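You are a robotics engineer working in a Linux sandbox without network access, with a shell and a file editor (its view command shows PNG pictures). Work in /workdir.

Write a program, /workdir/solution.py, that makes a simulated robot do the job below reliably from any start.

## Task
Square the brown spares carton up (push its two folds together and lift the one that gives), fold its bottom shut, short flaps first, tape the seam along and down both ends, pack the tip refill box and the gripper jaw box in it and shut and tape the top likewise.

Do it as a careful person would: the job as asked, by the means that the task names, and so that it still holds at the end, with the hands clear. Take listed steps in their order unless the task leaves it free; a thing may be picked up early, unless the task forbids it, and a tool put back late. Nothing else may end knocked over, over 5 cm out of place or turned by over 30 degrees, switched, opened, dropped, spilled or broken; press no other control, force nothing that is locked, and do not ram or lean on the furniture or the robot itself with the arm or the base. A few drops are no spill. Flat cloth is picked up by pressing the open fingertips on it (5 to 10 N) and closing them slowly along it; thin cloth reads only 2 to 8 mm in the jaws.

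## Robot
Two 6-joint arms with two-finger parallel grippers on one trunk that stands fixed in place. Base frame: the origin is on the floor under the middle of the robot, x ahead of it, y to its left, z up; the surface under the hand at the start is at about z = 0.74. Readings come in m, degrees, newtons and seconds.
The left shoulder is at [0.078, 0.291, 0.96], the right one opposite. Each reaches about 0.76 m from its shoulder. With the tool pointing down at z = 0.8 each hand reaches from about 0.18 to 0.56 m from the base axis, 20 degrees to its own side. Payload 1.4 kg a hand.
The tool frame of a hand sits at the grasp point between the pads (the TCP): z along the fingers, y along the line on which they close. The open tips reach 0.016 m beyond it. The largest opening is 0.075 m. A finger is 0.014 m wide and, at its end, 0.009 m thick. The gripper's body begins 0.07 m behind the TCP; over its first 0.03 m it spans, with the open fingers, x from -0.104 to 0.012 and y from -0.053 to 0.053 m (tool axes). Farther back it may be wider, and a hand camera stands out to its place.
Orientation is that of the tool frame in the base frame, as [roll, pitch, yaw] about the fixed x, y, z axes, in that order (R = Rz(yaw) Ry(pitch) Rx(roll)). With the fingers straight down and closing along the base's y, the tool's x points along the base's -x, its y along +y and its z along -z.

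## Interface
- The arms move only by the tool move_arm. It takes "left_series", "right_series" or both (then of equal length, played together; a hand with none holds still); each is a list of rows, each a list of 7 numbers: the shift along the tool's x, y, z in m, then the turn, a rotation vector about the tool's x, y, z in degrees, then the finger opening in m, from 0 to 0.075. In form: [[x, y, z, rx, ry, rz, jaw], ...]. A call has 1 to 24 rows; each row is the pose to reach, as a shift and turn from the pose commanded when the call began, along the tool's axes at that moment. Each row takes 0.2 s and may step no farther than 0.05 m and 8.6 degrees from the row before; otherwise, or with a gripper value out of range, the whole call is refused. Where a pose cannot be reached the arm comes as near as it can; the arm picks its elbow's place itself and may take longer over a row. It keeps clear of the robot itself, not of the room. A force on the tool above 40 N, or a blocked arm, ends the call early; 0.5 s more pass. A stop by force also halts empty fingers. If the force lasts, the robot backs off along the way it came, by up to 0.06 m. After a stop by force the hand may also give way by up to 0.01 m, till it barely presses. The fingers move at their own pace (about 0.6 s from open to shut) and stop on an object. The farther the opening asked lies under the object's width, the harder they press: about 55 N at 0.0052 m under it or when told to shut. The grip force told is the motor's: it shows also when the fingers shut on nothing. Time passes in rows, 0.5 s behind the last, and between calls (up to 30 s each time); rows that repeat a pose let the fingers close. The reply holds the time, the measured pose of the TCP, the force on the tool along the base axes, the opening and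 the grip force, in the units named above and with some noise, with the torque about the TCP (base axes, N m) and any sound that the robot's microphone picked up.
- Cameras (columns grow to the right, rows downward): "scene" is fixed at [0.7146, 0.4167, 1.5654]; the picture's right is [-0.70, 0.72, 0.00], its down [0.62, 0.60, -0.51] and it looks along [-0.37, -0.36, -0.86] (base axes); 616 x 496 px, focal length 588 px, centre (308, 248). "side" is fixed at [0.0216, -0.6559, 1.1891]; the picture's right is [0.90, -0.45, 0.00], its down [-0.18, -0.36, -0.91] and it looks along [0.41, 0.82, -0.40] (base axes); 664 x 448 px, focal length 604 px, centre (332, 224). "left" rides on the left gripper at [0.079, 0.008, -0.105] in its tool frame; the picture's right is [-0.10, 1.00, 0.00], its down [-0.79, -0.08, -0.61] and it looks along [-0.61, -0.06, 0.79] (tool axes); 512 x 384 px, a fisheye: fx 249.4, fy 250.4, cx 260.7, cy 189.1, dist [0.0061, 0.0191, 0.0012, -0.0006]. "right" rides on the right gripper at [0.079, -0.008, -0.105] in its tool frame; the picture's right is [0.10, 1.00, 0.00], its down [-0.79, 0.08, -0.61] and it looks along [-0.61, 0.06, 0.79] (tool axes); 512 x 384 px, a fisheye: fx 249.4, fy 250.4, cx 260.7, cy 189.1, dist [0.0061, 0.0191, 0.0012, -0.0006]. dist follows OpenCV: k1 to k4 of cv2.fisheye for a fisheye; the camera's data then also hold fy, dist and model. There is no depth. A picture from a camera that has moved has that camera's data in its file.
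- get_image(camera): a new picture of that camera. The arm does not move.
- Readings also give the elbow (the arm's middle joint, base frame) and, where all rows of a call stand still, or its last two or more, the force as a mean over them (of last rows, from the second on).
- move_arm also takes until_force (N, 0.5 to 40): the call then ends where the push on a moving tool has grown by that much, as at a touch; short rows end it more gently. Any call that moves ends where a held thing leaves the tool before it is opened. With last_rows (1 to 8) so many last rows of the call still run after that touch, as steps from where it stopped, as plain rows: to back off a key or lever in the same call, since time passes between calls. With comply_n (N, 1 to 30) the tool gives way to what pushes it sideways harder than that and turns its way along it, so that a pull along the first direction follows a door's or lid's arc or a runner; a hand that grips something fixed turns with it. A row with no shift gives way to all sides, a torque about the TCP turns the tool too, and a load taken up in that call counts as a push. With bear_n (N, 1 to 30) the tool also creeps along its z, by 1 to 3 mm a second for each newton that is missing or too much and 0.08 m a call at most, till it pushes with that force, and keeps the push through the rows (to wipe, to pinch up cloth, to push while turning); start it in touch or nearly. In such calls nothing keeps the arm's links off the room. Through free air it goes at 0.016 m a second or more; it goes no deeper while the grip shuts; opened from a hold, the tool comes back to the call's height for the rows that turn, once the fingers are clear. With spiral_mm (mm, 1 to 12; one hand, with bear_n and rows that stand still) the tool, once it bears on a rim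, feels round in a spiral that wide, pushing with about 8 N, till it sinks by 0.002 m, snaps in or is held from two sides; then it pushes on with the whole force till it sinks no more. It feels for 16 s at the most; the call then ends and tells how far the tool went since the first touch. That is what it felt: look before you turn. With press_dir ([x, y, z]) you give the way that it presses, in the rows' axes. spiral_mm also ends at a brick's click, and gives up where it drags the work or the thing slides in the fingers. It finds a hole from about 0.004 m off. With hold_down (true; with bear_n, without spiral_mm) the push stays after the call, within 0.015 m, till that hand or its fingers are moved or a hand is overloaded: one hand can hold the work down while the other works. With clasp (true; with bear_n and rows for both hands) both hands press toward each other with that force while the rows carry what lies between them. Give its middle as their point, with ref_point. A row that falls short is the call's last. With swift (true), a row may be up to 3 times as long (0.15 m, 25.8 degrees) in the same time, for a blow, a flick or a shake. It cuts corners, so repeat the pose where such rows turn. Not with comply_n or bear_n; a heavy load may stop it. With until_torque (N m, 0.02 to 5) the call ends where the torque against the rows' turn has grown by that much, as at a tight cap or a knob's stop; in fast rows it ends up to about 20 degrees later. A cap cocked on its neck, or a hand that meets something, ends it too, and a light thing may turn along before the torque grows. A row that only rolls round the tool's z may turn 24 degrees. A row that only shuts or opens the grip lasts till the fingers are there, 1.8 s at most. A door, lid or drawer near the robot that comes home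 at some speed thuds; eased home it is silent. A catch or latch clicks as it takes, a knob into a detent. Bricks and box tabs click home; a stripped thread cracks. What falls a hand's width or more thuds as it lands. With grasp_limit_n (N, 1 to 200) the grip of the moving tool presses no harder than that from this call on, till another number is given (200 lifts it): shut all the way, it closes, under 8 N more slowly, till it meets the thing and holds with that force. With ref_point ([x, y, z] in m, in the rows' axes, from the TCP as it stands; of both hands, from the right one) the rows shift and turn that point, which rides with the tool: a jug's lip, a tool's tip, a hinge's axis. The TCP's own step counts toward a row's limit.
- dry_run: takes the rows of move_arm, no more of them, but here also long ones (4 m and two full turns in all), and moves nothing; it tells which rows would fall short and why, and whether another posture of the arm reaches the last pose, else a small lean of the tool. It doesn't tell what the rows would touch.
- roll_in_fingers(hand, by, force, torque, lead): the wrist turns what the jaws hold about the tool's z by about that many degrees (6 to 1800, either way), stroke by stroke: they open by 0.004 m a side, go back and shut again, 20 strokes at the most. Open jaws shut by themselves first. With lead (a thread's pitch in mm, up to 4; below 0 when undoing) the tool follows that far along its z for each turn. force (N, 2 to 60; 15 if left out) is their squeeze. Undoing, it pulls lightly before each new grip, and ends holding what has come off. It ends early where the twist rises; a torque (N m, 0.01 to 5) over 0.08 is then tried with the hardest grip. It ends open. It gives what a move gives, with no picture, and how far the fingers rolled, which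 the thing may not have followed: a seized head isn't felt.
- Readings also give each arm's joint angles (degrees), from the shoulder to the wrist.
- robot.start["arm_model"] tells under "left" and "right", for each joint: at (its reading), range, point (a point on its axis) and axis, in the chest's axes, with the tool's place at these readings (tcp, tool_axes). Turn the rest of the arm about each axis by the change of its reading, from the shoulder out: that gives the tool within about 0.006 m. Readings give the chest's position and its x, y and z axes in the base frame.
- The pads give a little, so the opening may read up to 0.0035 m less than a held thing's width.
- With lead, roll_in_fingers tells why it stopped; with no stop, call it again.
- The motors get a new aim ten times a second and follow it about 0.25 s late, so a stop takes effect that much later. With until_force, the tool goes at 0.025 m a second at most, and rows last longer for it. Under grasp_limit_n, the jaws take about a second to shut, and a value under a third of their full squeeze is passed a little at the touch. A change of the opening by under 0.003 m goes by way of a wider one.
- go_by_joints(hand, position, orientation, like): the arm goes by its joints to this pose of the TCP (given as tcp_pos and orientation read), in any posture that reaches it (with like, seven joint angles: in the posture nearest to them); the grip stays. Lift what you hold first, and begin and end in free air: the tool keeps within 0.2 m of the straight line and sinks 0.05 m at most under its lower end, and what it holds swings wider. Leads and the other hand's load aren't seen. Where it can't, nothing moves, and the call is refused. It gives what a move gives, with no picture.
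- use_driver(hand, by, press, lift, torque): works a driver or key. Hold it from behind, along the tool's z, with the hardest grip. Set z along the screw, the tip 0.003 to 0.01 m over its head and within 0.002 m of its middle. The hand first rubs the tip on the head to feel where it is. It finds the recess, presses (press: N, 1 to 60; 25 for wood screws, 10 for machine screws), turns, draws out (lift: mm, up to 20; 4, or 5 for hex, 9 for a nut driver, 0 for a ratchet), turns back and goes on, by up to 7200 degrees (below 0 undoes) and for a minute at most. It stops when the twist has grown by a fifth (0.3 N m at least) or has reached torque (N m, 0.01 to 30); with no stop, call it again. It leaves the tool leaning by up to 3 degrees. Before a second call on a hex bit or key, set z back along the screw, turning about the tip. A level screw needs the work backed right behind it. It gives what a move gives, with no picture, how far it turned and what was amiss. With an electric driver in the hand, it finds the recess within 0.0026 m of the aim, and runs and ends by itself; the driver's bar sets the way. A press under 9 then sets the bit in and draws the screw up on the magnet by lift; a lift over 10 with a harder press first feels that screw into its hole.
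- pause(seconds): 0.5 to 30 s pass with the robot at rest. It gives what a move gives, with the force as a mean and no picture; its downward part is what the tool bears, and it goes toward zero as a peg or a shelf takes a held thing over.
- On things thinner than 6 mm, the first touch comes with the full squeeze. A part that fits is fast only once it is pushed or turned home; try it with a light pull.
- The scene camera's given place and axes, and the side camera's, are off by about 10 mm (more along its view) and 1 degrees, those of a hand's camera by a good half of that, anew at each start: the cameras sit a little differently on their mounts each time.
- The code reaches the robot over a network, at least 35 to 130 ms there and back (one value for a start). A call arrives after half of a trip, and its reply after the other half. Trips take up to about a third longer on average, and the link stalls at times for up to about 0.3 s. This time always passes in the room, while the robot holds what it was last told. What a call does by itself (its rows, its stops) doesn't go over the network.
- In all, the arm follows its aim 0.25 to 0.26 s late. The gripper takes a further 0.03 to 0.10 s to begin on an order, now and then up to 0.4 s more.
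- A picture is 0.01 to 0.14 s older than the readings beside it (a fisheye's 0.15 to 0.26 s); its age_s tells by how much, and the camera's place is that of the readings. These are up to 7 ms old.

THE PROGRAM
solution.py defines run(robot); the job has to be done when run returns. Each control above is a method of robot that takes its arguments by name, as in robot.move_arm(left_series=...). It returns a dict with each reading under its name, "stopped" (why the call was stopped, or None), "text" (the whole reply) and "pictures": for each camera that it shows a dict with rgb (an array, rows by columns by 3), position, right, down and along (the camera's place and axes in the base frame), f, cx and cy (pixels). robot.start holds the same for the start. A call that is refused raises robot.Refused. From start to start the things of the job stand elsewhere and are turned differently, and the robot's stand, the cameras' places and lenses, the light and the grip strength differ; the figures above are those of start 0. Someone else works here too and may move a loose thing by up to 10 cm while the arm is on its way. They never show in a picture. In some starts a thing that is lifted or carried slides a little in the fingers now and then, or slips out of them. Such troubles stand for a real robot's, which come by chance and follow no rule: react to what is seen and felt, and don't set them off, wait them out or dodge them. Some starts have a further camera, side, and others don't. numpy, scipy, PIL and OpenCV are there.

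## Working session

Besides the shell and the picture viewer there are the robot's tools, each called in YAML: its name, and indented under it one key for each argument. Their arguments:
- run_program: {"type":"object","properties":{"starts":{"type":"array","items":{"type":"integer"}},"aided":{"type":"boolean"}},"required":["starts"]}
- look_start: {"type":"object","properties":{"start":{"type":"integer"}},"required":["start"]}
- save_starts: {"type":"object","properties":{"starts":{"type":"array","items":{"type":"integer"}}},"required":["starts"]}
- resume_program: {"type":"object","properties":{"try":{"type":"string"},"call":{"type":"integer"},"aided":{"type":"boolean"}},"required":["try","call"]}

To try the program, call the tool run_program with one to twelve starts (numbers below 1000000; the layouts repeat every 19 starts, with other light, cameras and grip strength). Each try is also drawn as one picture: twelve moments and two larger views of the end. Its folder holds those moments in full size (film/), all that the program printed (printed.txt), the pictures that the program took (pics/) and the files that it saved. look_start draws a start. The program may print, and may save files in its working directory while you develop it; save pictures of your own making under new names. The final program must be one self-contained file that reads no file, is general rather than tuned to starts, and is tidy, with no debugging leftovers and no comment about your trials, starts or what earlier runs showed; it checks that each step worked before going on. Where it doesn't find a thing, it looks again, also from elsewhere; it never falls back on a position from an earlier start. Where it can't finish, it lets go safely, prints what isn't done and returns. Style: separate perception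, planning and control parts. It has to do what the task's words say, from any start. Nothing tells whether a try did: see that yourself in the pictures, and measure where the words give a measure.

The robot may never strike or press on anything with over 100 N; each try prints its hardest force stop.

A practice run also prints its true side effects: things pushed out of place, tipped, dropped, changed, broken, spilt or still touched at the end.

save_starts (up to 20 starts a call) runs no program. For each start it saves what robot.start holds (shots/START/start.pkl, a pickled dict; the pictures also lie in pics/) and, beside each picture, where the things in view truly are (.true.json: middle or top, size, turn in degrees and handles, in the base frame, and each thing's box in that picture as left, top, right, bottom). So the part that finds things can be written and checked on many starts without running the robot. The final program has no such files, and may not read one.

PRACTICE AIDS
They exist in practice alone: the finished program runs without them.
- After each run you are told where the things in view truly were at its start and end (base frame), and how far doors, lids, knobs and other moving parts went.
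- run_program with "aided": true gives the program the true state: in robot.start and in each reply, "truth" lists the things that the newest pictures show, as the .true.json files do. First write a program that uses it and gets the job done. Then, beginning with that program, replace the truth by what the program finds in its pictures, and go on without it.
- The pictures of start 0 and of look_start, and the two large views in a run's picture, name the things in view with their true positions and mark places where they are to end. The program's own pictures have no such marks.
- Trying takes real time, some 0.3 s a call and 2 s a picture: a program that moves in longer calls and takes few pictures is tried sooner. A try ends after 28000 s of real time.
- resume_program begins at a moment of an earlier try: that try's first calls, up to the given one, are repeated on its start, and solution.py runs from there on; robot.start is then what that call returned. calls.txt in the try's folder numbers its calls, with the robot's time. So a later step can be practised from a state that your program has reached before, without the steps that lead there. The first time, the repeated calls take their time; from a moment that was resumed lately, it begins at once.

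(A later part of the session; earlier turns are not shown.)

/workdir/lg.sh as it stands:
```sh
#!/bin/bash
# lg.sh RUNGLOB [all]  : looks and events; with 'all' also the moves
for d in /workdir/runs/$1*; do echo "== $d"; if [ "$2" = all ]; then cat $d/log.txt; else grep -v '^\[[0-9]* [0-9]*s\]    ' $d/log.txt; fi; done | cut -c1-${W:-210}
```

```bash
cd /workdir; W=190 ./lg.sh 049
```

```text
== /workdir/runs/049_start2
[0 0s] STEP find the carton cpu 1
[3 0s] L1 find:1446<calibrate:1467 carton seen 320/325 s10.5 2s [ 392 -125  746] y-91 up0.0 w2 0,0,0,0 0,0,0,0 err [ 2 -6  0] 0.6
[8 11s] L2 find:1446<calibrate:1468 carton seen 337/344 s10.4 0s [ 399 -121  746] y-91 up0.0 w2 0,0,0,0 0,0,0,0 err [ 9 -2  0] 0.7
[54 99s] L3 find:1446<calibrate:1477 carton seen 319/326 s10.5 0s [ 399 -119  746] y-91 up0.0 w2 0,0,0,0 0,0,0,0 err [9 1 0] 0.7
[55 99s] calib lllllllllLrrrrrrrrrRS [ 0.7 -0.2  1.2  0.6 -0.7  1.2] [-1.   0.1  1.1  3.1  0.8  2.5] [  8.1  11.1 -18.4  -0.6   0.6   0.8] [-7.6  1.7  1.7 -0.3  0.1  0.3] [-2.  -7.3 -3.8  0.
[55 99s] STEP find the other things cpu 14
[66 122s] L4 find:1446<survey:1499 leaflet seen 588/611 s1.6 5s [ 707 -141  741] y-91 err [ 7 -7  0] 0.4
[66 122s] L5 find:1446<survey:1499 tape gun seen 297/325 s2.4 5s [ 279 -634  769] y-1
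[66 122s] L6 find:1446<survey:1499 tip refill box seen 167/172 s2.5 3s [475 198 761] y-53 err [-4  0  0] 0.3
[66 122s] L7 find:1446<survey:1499 gripper jaw box seen 103/112 s3.5 3s [ 519 -494  758] y31 err [ 5 -5  0] 0.1
[66 122s] STEP square the carton up cpu 31
[69 144s] L8 confirm:1456<pick:1516<shift:1562 tip refill box seen 73/73 s2.7 0s [479 198 761] y126 err [0 0 0] 0.8
[83 164s] L9 find:1446<put:1544<shift:1563 tip refill box seen 66/66 s2.7 0s [420 337 761] y-170 err [-1  3  0] 0.7
[91 175s] L10 confirm:1456<approach:1618<drag:1650 carton seen 260/268 s1.8 1s [ 376 -124  746] y-91 up0.0 w2 0,0,0,0 0,0,0,0 err [-1  2  0] 0.0
[99 191s] L11 find:1446<drag:1657<square_up:1638 carton seen 320/328 s1.9 1s [363   6 746] y-90 up0.0 w2 0,0,0,0 0,0,0,0 err [0 2 0] 0.0
[107 204s] L12 confirm:1456<approach:1618<push_folds:1678 carton seen 268/287 s1.8 0s [358   5 746] y-90 up0.0 w2 0,0,0,0 0,0,0,0 err [-5  0  0] 0.0
[129 242s] L13 find:1446<push_folds:1711<square_up:1640 carton seen 324/344 s1.9 4s [366 106 776] y-88 up0.0 w27 0,0,0,0 0,0,0,0 err [0 4 0] 130.0 true w27 1,0,0,0 1,0,0,0
[129 242s] INTERRUPTED square_up:1642 the carton did not open
[138 259s] L14 confirm:1456<approach:1618<push_folds:1678 carton seen 157/166 s1.9 1s [363 102 775] y-89 up0.0 w26 0,0,0,0 0,0,0,0 err [-3  0  0] 130.0 true w27 1,0,0,0 1,0,0,0
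[153 290s] L15 find:1446<push_folds:1711<square_up:1640 carton seen 275/278 s2.1 4s [364 177 814] y-90 up0.0 w88 0,0,0,0 0,0,0,0 err [2 4 0] 112.4 true w88 1,0,0,0 1,0,0,0
[153 290s] STEP stand it on its top cpu 51
[161 309s] L16 confirm:1456<approach:1618<roll:1730 carton seen 138/172 s2.1 1s [362 173 814] y-90 up0.0 w88 0,0,0,0 0,0,0,0 err [  2  -6 -11] 119.3 true w88 1,0,0,0 0,0,0,0
[177 341s] L17 find:1446<roll:1738<stand:1724 carton seen 293/345 s2.1 1s [357   0 862] y-88 up1.0 w73 1,3,1,-1 0,0,0,0 err [-1  0  1] 113.1 truew73 1,0,0,0 1,0,0,0
[177 341s] STEP fold its bottom shut and tape it cpu 56
[177 341s] END 341s cpu 56
== /workdir/runs/049_start4
[0 0s] STEP find the carton cpu 1
[3 0s] L1 find:1446<calibrate:1467 carton seen 242/246 s11.0 0s [380  44 746] y-77 up0.0 w2 0,0,0,0 0,0,0,0 err [12  1  0] 0.4
[8 8s] L2 find:1446<calibrate:1468 carton seen 314/319 s10.5 0s [379  50 746] y-77 up0.0 w2 0,0,0,0 0,0,0,0 err [11  7  0] 0.1
[53 92s] L3 find:1446<calibrate:1477 carton seen 324/330 s10.5 0s [379  51 746] y-77 up0.0 w2 0,0,0,0 0,0,0,0 err [11  9  0] 0.4
[54 92s] calib lllllllllLrrrrrrrrrRS [ 1.2 -0.   0.1 -0.8  1.2  3.4] [-0.9  0.3  0.6  0.7 -0.1 -2.4] [-12.5  12.7 -24.7   0.   -0.2   0.3] [ 3.3  5.6  2.  -0.3 -0.3 -0.3] [  2.2  -3.2 -11.4 
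[54 92s] STEP find the other things cpu 12
[64 110s] L4 find:1446<survey:1499 leaflet seen 595/625 s1.7 0s [685   6 741] y-100 err [ 5 -1  0] 0.5
[64 110s] L5 find:1446<survey:1499 tape gun seen 221/290 s2.5 5s [ 243 -434  769] y-1 err [ 0 -4  0] 0.3
[64 110s] L6 find:1446<survey:1499 tip refill box seen 199/274 s2.8 3s [563 322 761] y76 err [-1  0  0] 0.3
[64 110s] L7 find:1446<survey:1499 gripper jaw box seen 175/192 s2.6 3s [ 525 -315  758] y67 err [ 0 -3  0] 0.4
[64 110s] STEP square the carton up cpu 26
[67 128s] L8 confirm:1456<pick:1516<shift:1562 tip refill box seen 43/49 s3.6 0s [566 321 761] y77 err [ 2 -1  0] 0.3
[80 144s] L9 find:1446<put:1544<shift:1563 tip refill box seen 59/74 s3.2 0s [573 408 761] y74 err [5 1 0] 0.4
[83 150s] L10 confirm:1456<pick:1516<shift:1562 gripper jaw box seen 91/91 s2.9 0s [ 524 -313  758] y-114 err [ 0 -1  0] 0.8
[97 169s] L11 find:1446<put:1544<shift:1563 gripper jaw box seen 95/95 s2.9 0s [ 532 -397  758] y-111 err [ 0 -1  0] 0.7
[100 174s] L12 confirm:1456<pick:1516<shift:1562 tape gun seen 129/165 s2.8 0s [ 243 -434  769] y0 err [ 0 -4  0] 0.9
[116 192s] L13 find:1446<put:1544<shift:1563 tape gun seen 148/158 s2.8 0s [ 242 -592  769] y-3 err [ 0 -3  0] 0.5
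[122 204s] L14 confirm:1456<approach:1618<drag:1650 carton seen 230/234 s1.9 1s [366  36 746] y-77 up0.0 w2 0,0,0,0 0,0,0,0 err [-2 -2  0] 0.4
[132 219s] L15 find:1446<drag:1657<square_up:1638 carton seen 326/334 s2.0 1s [362   1 746] y-85 up0.0 w2 0,0,0,0 0,0,0,0 err [3 2 0] 0.3
[142 232s] L16 confirm:1456<approach:1618<push_folds:1678 carton seen 227/246 s2.0 1s [356   1 746] y-85 up0.0 w2 0,0,0,0 0,0,0,0 err [-4  2  0] 0.1
[164 270s] L17 find:1446<push_folds:1711<square_up:1640 carton seen 238/282 s2.3 3s [356 112 776] y-82 up0.0 w28 0,0,0,0 0,0,0,0 err [2 4 0] 129.4 truew28 1,0,0,0 1,0,0,0
[164 270s] INTERRUPTED square_up:1642 the carton did not open
[173 287s] L18 confirm:1456<approach:1618<push_folds:1678 carton seen 151/160 s2.1 1s [354 109 775] y-82 up0.0 w27 0,0,0,0 0,0,0,0 err [ 0  1 -1] 129.4 truew28 1,0,0,0 1,0,0,0
[188 320s] L19 find:1446<push_folds:1711<square_up:1640 carton seen 236/252 s2.3 4s [353 117 773] y-83 up0.0 w25 0,0,0,0 0,0,0,0 err [2 3 0] 132.1 true w25 1,0,0,0 1,0,0,0
[188 320s] INTERRUPTED square_up:1642 the carton did not open
[198 338s] L20 confirm:1456<approach:1618<push_folds:1678 carton seen 176/188 s2.1 0s [350 114 772] y-83 up0.0 w24 0,0,0,0 0,0,0,0 err [-1  0 -1] 132.1 true w25 1,0,0,0 1,0,0,0
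[213 369s] L21 find:1446<push_folds:1711<square_up:1640 carton seen 235/253 s2.3 2s [353 118 772] y-83 up0.0 w23 0,0,0,0 0,0,0,0 err [2 3 0] 133.4 truew24 1,0,0,0 1,0,0,0
[213 369s] INTERRUPTED square_up:1642 the carton did not open
[223 385s] L22 confirm:1456<approach:1618<push_folds:1678 carton seen 180/193 s2.1 0s [350 115 772] y-83 up0.0 w23 0,0,0,0 0,0,0,0 err [-1  1  0] 133.4 truew24 1,0,0,0 1,0,0,0
[238 418s] L23 find:1446<push_folds:1711<square_up:1640 carton seen 240/254 s2.3 3s [350 125 772] y-83 up0.0 w24 0,0,0,0 0,0,0,0 err [2 3 0] 132.7 truew24 1,0,0,0 1,0,0,0
[238 418s] INTERRUPTED square_up:1642 the carton did not open
[248 435s] L24 confirm:1456<approach:1618<push_folds:1678 carton seen 183/191 s2.1 1s [348 121 771] y-83 up0.0 w23 0,0,0,0 0,0,0,0 err [ 0 -1 -1] 132.7 truew24 1,0,0,0 1,0,0,0
[263 468s] L25 find:1446<push_folds:1711<square_up:1640 carton seen 240/252 s2.3 4s [349 132 771] y-84 up0.0 w23 0,0,0,0 0,0,0,0 err [3 3 0] 133.7 truew23 1,0,0,0 1,0,0,0
[263 468s] INTERRUPTED square_up:1642 the carton did not open
[273 486s] L26 confirm:1456<approach:1618<push_folds:1678 carton seen 174/187 s2.1 1s [344 128 771] y-83 up0.0 w22 0,0,0,0 0,0,0,0 err [-3 -1 -1] 133.7 truew23 1,0,0,0 1,0,0,0
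[288 518s] L27 find:1446<push_folds:1711<square_up:1640 carton seen 234/248 s2.4 2s [347 137 771] y-84 up0.0 w23 0,0,0,0 0,0,0,0 err [3 3 0] 133.5 truew23 1,0,0,0 1,0,0,0
[288 518s] INTERRUPTED square_up:1642 the carton did not open
[291 531s] END 531s cpu 70
== /workdir/runs/049_start6
[0 0s] STEP find the carton cpu 1
[3 0s] L1 find:1446<calibrate:1467 carton seen 203/210 s13.9 2s [302  60 746] y-101 up0.0 w2 0,0,0,0 0,0,0,0 err [ 2 -2  0] 1.1
[8 10s] L2 find:1446<calibrate:1468 carton seen 225/228 s11.6 0s [298  66 746] y-102 up0.0 w2 0,0,0,0 0,0,0,0 err [-3  5  0] 0.4
[53 87s] L3 find:1446<calibrate:1477 carton seen 245/247 s11.4 0s [301  67 746] y-102 up0.0 w2 0,0,0,0 0,0,0,0 err [0 5 0] 0.2
[54 87s] calib lllllllllLrrrrrrrrrR [ 0.8  0.1 -0.4 -3.1 -1.2  0.8] [-1.1  0.2 -0.1 -0.9  1.6 -1.9] [0. 0. 0. 0. 0. 0.] [ 3.3  1.1  7.  -0.4 -0.   0.3] [-5.8 -1.1 -4.9 -0.1  0.5 -0.2] err [1
[54 87s] STEP find the other things cpu 13
[64 106s] L4 find:1446<survey:1499 leaflet lost 5s [700   0 741] y-90 err [ 22 -67   0] 9.3
[65 106s] L5 find:1446<survey:1499 leaflet lost 5s [700   0 741] y-90 err [ 22 -67   0] 9.3
[66 106s] L6 find:1446<survey:1499 leaflet lost 5s [700   0 741] y-90 err [ 22 -67   0] 9.3
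[67 106s] L7 find:1446<survey:1499 leaflet lost 7s [700   0 741] y-90 err [ 22 -67   0] 9.3
[67 106s] L8 find:1446<survey:1499 tape gun seen 209/247 s3.9 5s [ 254 -439  769] y-1 err [ 2 -5  0] 0.4
[67 106s] L9 find:1446<survey:1499 tip refill box seen 125/150 s4.2 3s [491 465 761] y-59 err [ 9 13  0] 0.0
[67 106s] L10 find:1446<survey:1499 gripper jaw box seen 99/153 s3.7 3s [ 454 -182  758] y-22 err [-1 -6  0] 0.7
[67 106s] STEP square the carton up cpu 49
[70 145s] L11 confirm:1456<pick:1516<shift:1562 gripper jaw box seen 52/67 s3.4 0s [ 453 -182  758] y158 err [-2 -5  0] 0.1
[86 164s] L12 find:1446<put:1544<shift:1563 gripper jaw box seen 82/82 s3.6 2s [ 471 -369  758] y158 err [ 2 -4  0] 0.8
[89 172s] L13 confirm:1456<pick:1516<shift:1562 tape gun seen 105/132 s3.4 0s [ 248 -437  769] y-2 err [-4 -3  0] 0.3
[105 190s] L14 find:1446<put:1544<shift:1563 tape gun seen 107/117 s3.6 0s [ 259 -597  769] y-1 err [ 6 -5  0] 0.6
[114 205s] L15 confirm:1456<approach:1618<drag:1650 carton seen 178/184 s2.1 0s [312  54 746] y-103 up0.0 w2 0,0,0,0 0,0,0,0 err [-2  1  0] 0.1
[124 220s] L16 find:1446<drag:1657<square_up:1638 carton seen 286/287 s2.3 1s [347   7 746] y-93 up0.0 w2 0,0,0,0 0,0,0,0 err [-1  3  0] 0.3
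[134 233s] L17 confirm:1456<approach:1618<push_folds:1678 carton seen 222/237 s2.2 1s [344   3 746] y-92 up0.0 w2 0,0,0,0 0,0,0,0 err [-4  0  0] 0.0
[152 268s] L18 find:1446<push_folds:1711<square_up:1640 carton seen 283/286 s2.6 3s [345   6 746] y-93 up0.0 w2 0,0,0,0 0,0,0,0 err [-1 -1  0] 0.7
[152 268s] INTERRUPTED square_up:1642 the carton did not open
[161 285s] L19 confirm:1456<approach:1618<push_folds:1678 carton seen 215/230 s2.2 0s [340   6 746] y-93 up0.0 w2 0,0,0,0 0,0,0,0 err [-5 -1  0] 0.5
[184 324s] L20 find:1446<push_folds:1711<square_up:1640 carton seen 287/338 s2.3 2s [346  96 814] y-95 up0.0 w87 0,0,0,0 0,0,0,0 err [-2  1  0] 112.2 true w87 0,0,0,0 0,0,0,0
[184 324s] STEP stand it on its top cpu 69
[196 342s] L21 confirm:1456<approach:1618<roll:1730 carton seen 183/217 s2.5 0s [350  96 814] y-94 up0.0 w88 0,0,0,0 0,0,0,0 err [2 1 0] 112.2 true w87 0,0,0,0 0,0,0,0
[202 348s] INTERRUPTED roll:1733<stand:1724 a pose was out of reach
[204 355s] route lack right 12 view:1435<find:1445
[211 364s] L22 find:1446 carton seen 260/264 s2.6 2s [349 100 813] y-95 up0.0 w83 0,0,0,0 0,0,0,0 err [3 8 0] 112.3 truew83 0,0,0,0 0,0,0,0
[223 384s] L23 confirm:1456<approach:1618<roll:1730 carton seen 133/179 s2.6 1s [349  93 813] y-95 up0.0 w83 0,0,0,0 0,0,0,0 err [2 1 0] 112.3 truew83 0,0,0,0 0,0,0,0
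[241 412s] L24 find:1446<roll:1738<stand:1724 carton seen 307/315 s2.6 2s [343 102 814] y-96 up0.0 w88 0,0,0,0 0,0,0,0 err [-7  2  0] 112.5 true w87 0,0,0,0 1,0,0,0
[252 433s] INTERRUPTED approach:1617<roll:1730<stand:1724 a pose was out of reach
[263 442s] L25 confirm:1456<approach:1618<roll:1730 carton seen 164/209 s2.4 1s [349 100 814] y-95 up0.0 w88 0,0,0,0 0,0,0,0 err [-1  1  0] 112.5 true w87 0,0,0,0 1,0,0,0
[281 476s] L26 find:1446<roll:1738<stand:1724 carton seen 288/291 s2.5 1s [339  96 814] y-94 up0.0 w88 0,0,0,0 0,0,0,0 err [-5  6  0] 112.3 true w87 0,0,0,0 1,0,0,0
[293 495s] L27 confirm:1456<approach:1618<roll:1730 carton seen 154/200 s2.6 1s [343  92 814] y-94 up0.0 w88 0,0,0,0 0,0,0,0 err [0 1 0] 112.3 true w87 0,0,0,0 1,0,0,0
[298 500s] INTERRUPTED roll:1733<stand:1724 a pose was out of reach
[300 507s] route lack right 8 view:1435<find:1445
[307 518s] L28 find:1446 carton seen 259/263 s2.6 2s [345  88 813] y-94 up0.0 w82 0,0,0,0 0,0,0,0 err [2 4 0] 112.4 true w82 0,0,0,0 1,0,0,0
[319 538s] L29 confirm:1456<approach:1618<roll:1730 carton seen 146/190 s2.3 0s [349  85 813] y-93 up0.0 w82 0,0,0,0 0,0,0,0 err [6 1 0] 112.4 true w82 0,0,0,0 1,0,0,0
[337 566s] L30 find:1446<roll:1738<stand:1724 carton seen 276/282 s2.6 2s [335  91 814] y-93 up0.0 w88 0,0,0,0 0,0,0,0 err [-8  3  0] 112.3 truew87 0,0,0,0 1,0,0,0
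[348 588s] INTERRUPTED approach:1617<roll:1730<stand:1724 a pose was out of reach
[359 599s] L31 confirm:1456<approach:1618<roll:1730 carton seen 144/192 s2.3 1s [343  90 814] y-92 up0.0 w89 0,0,0,0 0,0,0,0 err [0 1 0] 112.3 truew87 0,0,0,0 1,0,0,0
[377 621s] L32 find:1446<roll:1738<stand:1724 carton seen 256/258 s2.6 14s [342  74 812] y-93 up0.0 w77 0,0,0,0 0,0,0,0 err [-1  1  0] 112.6 true w77 0,0,0,0 1,0,0,0
[389 652s] L33 confirm:1456<approach:1618<roll:1730 carton seen 135/184 s2.3 1s [343  75 812] y-92 up0.0 w77 0,0,0,0 0,0,0,0 err [1 1 0] 112.6 true w77 0,0,0,0 1,0,0,0
[407 674s] L34 find:1446<roll:1738<stand:1724 carton seen 264/275 s2.6 11s [372  57 814] y-85 up0.0 w95 0,0,0,0 0,0,0,0 err [2 4 0] 112.2 true w95 0,0,1,0 0,0,0,0
[416 701s] L35 confirm:1456<approach:1618<roll:1730 carton seen 169/213 s2.3 1s [370  54 814] y-86 up0.0 w95 0,0,0,0 0,0,0,0 err [1 1 0] 112.2 true w95 0,0,1,0 0,0,0,0
[431 732s] L36 find:1446<roll:1738<stand:1724 carton seen 289/333 s2.4 1s [352   2 862] y-91 up-1.0 w95 0,0,0,0 2,5,3,3 err [0 2 1] 112.4 true w95 0,0,1,0 0,0,0,0
[441 758s] L37 confirm:1456<approach:1618<carry:1752 carton seen 230/253 s2.2 1s [349  -1 862] y-90 up-1.0 w96 0,0,0,0 2,1,1,-0 err [-3 -1  1] 111.6 true w95 0,0,1,0 0,0,0,0
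[453 784s] L38 find:1446<carry:1759<bring:1747 carton seen 300/362 s2.4 2s [392   2 862] y-90 up1.0 w86 9,7,2,1 2,1,1,-0 err [0 2 1] 111.9 truew85 0,0,0,0 1,0,1,0
[462 802s] L39 confirm:1456<approach:1618<roll:1730 carton seen 251/301 s2.1 1s [395   0 862] y-89 up1.0 w84 -2,-3,2,-1 2,1,1,-0 err [3 0 1] 112.7 truew85 0,0,0,0 1,0,1,0
[478 831s] L40 find:1446<roll:1738<stand:1724 carton seen 286/328 s2.4 2s [385  -4 812] y-89 up0.0 w76 9,7,2,1 2,1,1,-0 err [-12   1   0] 112.9 true w75 0,0,0,0 0,0,1,0
[478 831s] INTERRUPTED stand:1725 the carton does not stand
[488 849s] L41 confirm:1456<approach:1618<roll:1730 carton seen 176/222 s2.2 1s [393  -7 812] y-89 up0.0 w77 9,7,2,1 2,1,1,-0 err [-5 -2  1] 112.9 true w75 0,0,0,0 0,0,1,0
[504 880s] L42 find:1446<roll:1738<stand:1724 carton seen 271/320 s2.5 2s [348   0 862] y-88 up-1.0 w95 9,7,2,1 1,4,3,0 err [-3 -1  1] 112.0 true w96 1,0,2,0 0,0,1,0
[514 907s] L43 confirm:1456<approach:1618<carry:1752 carton seen 223/266 s2.2 1s [347   0 862] y-88 up-1.0 w98 9,7,2,1 3,1,0,-1 err [-4 -1  1] 111.7 true w96 1,0,2,0 0,0,1,0
[526 933s] L44 find:1446<carry:1759<bring:1747 carton seen 283/341 s2.4 1s [391   5 862] y-90 up1.0 w89 11,7,2,-0 3,1,0,-1 err [-1  2  1] 112.0 truew88 1,0,0,0 1,0,1,0
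[534 952s] L45 confirm:1456<approach:1618<roll:1730 carton seen 246/309 s2.1 1s [392   1 862] y-90 up1.0 w88 -0,0,-9,-1 3,1,0,-1 err [ 0 -2  1] 112.7 truew88 1,0,0,0 1,0,1,0
[550 982s] L46 find:1446<roll:1738<stand:1724 carton seen 270/322 s2.4 2s [393   0 814] y-91 up0.0 w94 11,7,2,-0 3,1,0,-1 err [-11  -1   0] 112.3 true w93 1,0,0,0 1,0,1,0
[556 997s] L47 confirm:1456<approach:1618<roll:1730 carton seen 141/201 s2.3 1s [402  -1 814] y-90 up0.0 w94 11,7,2,-0 3,1,0,-1 err [-2 -3  0] 112.3 true w93 1,0,0,0 1,0,1,0
[572 1027s] L48 find:1446<roll:1738<stand:1724 carton seen 311/368 s2.5 1s [346  11 862] y-87 up-1.0 w113 11,7,2,-0 1,11,3,-1 err [-6  5  1] 115.2 true w114 1,0,1,0 1,0,1,0
[579 1046s] L49 confirm:1456<approach:1618<carry:1752 carton seen 243/283 s2.1 0s [346   6 862] y-88 up-1.0 w114 11,7,2,-0 1,-1,1,-0 err [-6  0  1] 115.4 true w114 1,0,1,0 1,0,1,0
[590 1065s] L50 find:1446<carry:1759<bring:1747 carton seen 303/328 s2.4 1s [347  17 862] y-70 up-1.0 w115 11,7,2,-0 -1,9,2,-1 err [-3  3  1] 116.1 true w116 1,0,1,0 0,2,1,0
[599 1086s] L51 confirm:1456<approach:1618<carry:1752 carton seen 226/277 s2.2 0s [345  15 862] y-69 up-1.0 w117 11,7,2,-0 1,5,1,-0 err [-4  0  1] 115.2 true w116 1,0,1,0 0,2,1,0
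[610 1105s] L52 find:1446<carry:1759<bring:1747 carton seen 283/326 s2.6 1s [368  -2 862] y-77 up-1.0 w115 11,7,2,-0 -1,8,4,-2 err [-8 -1  1] 115.4 true w116 1,0,1,0 -0,2,1,-0
[620 1131s] L53 confirm:1456<approach:1618<carry:1752 carton seen 223/291 s2.1 0s [373  -2 862] y-77 up-1.0 w116 11,7,2,-0 1,9,1,-0 err [-3 -1  1] 114.9 true w116 1,0,1,0 -0,2,1,-0
[632 1156s] L54 find:1446<carry:1759<bring:1747 carton seen 328/405 s2.4 1s [387   3 862] y-88 up-1.0 w112 11,7,2,-0 0,12,3,-2 err [-6  3  1] 114.9 true w113 1,0,1,0 -0,2,1,-0
[642 1175s] L55 confirm:1456<approach:1618<roll:1730 carton seen 238/298 s2.2 1s [394  -3 862] y-86 up-1.0 w114 11,7,2,-0 1,-2,-1,-1 err [ 0 -3  1] 113.5 true w113 1,0,1,0 -0,2,1,-0
[658 1206s] L56 find:1446<roll:1738<stand:1724 carton seen 247/319 s2.3 2s [393  -8 808] y-90 up-0.0 w113 11,7,2,-0 0,12,3,-2 err [-8 -1  0] 113.9 truew113 1,0,1,0 -0,1,1,-0
[658 1206s] INTERRUPTED stand:1725 the carton does not stand
[661 1215s] END 1215s cpu 204
== /workdir/runs/049_start9
[0 0s] STEP find the carton cpu 1
[3 0s] L1 find:1446<calibrate:1467 carton seen 406/427 s10.5 2s [412  56 746] y-63 up0.0 w2 0,0,0,0 0,0,0,0 err [ 4 -5  0] 0.0
[8 10s] L2 find:1446<calibrate:1468 carton seen 407/415 s10.0 0s [409  49 746] y-63 up0.0 w2 0,0,0,0 0,0,0,0 err [  1 -12   0] 0.2
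[53 92s] L3 find:1446<calibrate:1477 carton seen 403/418 s9.9 0s [414  52 746] y-63 up0.0 w2 0,0,0,0 0,0,0,0 err [  5 -10   0] 0.4
[54 92s] calib lllllllllLrrrrrrrrrRS [-0.8  0.4 -0.  -1.2 -1.7  2.2] [-0.5 -0.8  1.5 -2.  -0.4 -1.1] [ -4.9  -3.4 -27.8   0.6   0.    0. ] [ -2.6  -1.1 -17.   -0.3  -0.3  -0.1] [-4.5  1.4  2
[54 92s] STEP find the other things cpu 14
[64 112s] L4 find:1446<survey:1499 leaflet seen 595/620 s1.5 0s [712  15 741] y-93
[64 112s] L5 find:1446<survey:1499 tape gun seen 264/312 s2.4 5s [ 255 -483  769] y1 err [-6 -4  0] 0.1
[64 112s] L6 find:1446<survey:1499 tip refill box seen 220/220 s1.9 3s [433 355 761] y-7 err [1 3 0] 0.4
[64 112s] L7 find:1446<survey:1499 gripper jaw box seen 166/211 s2.6 3s [ 456 -202  758] y6 err [-5 -1  0] 0.5
[64 112s] STEP square the carton up cpu 27
[67 131s] L8 confirm:1456<pick:1516<shift:1562 gripper jaw box seen 81/88 s2.8 0s [ 458 -204  758] y-173 err [-3 -3  0] 0.6
[84 151s] L9 find:1446<put:1544<shift:1563 gripper jaw box seen 93/104 s3.0 0s [ 469 -362  758] y-176 err [-3 -5  0] 0.3
[87 156s] L10 confirm:1456<pick:1516<shift:1562 tape gun seen 86/107 s3.1 0s [ 252 -482  769] y0 err [-9 -3  0] 0.2
[104 176s] L11 find:1446<put:1544<shift:1563 tape gun seen 109/133 s3.2 0s [ 268 -607  769] y2 err [-5 -3  0] 0.6
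[113 190s] L12 confirm:1456<approach:1618<drag:1650 carton seen 292/301 s1.7 1s [413  59 746] y-63 up0.0 w2 0,0,0,0 0,0,0,0 err [-2  0  0] 0.1
[121 206s] L13 find:1446<drag:1657<square_up:1638 carton seen 393/410 s1.8 1s [363   4 746] y-84 up0.0 w2 0,0,0,0 0,0,0,0 err [-1  1  0] 0.3
[129 217s] L14 confirm:1456<approach:1618<push_folds:1678 carton seen 269/289 s1.8 0s [360   3 746] y-84 up0.0 w2 0,0,0,0 0,0,0,0 err [-4  0  0] 0.4
[151 254s] L15 find:1446<push_folds:1711<square_up:1640 carton seen 380/392 s1.9 4s [352  97 775] y-86 up0.0 w26 0,0,0,0 0,0,0,0 err [0 4 0] 130.7 truew26 0,0,0,0 0,-0,0,0
[151 254s] INTERRUPTED square_up:1642 the carton did not open
[160 272s] L16 confirm:1456<approach:1618<push_folds:1678 carton seen 191/196 s1.9 1s [349  93 775] y-86 up0.0 w26 0,0,0,0 0,0,0,0 err [-3  1  0] 130.7 truew26 0,0,0,0 0,-0,0,0
[175 302s] L17 find:1446<push_folds:1711<square_up:1640 carton seen 363/367 s1.9 4s [347 179 814] y-87 up0.0 w88 0,0,0,0 0,0,0,0 err [1 5 0] 112.3 true w88 0,0,0,0 0,-0,0,0
[175 302s] STEP stand it on its top cpu 50
[184 325s] L18 confirm:1456<approach:1618<roll:1730 carton seen 184/203 s2.0 0s [346 179 814] y-87 up0.0 w88 0,0,0,0 0,0,0,0 err [-1  5  0] 112.3 true w88 0,0,0,0 0,-0,0,0
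[202 358s] L19 find:1446<roll:1738<stand:1724 carton seen 357/396 s2.1 1s [362   6 862] y-87 up1.0 w70 1,2,1,0 0,0,0,0 err [0 5 1] 113.1 truew70 0,0,0,0 0,-0,0,0
[202 358s] STEP fold its bottom shut and tape it cpu 54
[202 358s] END 358s cpu 54
```

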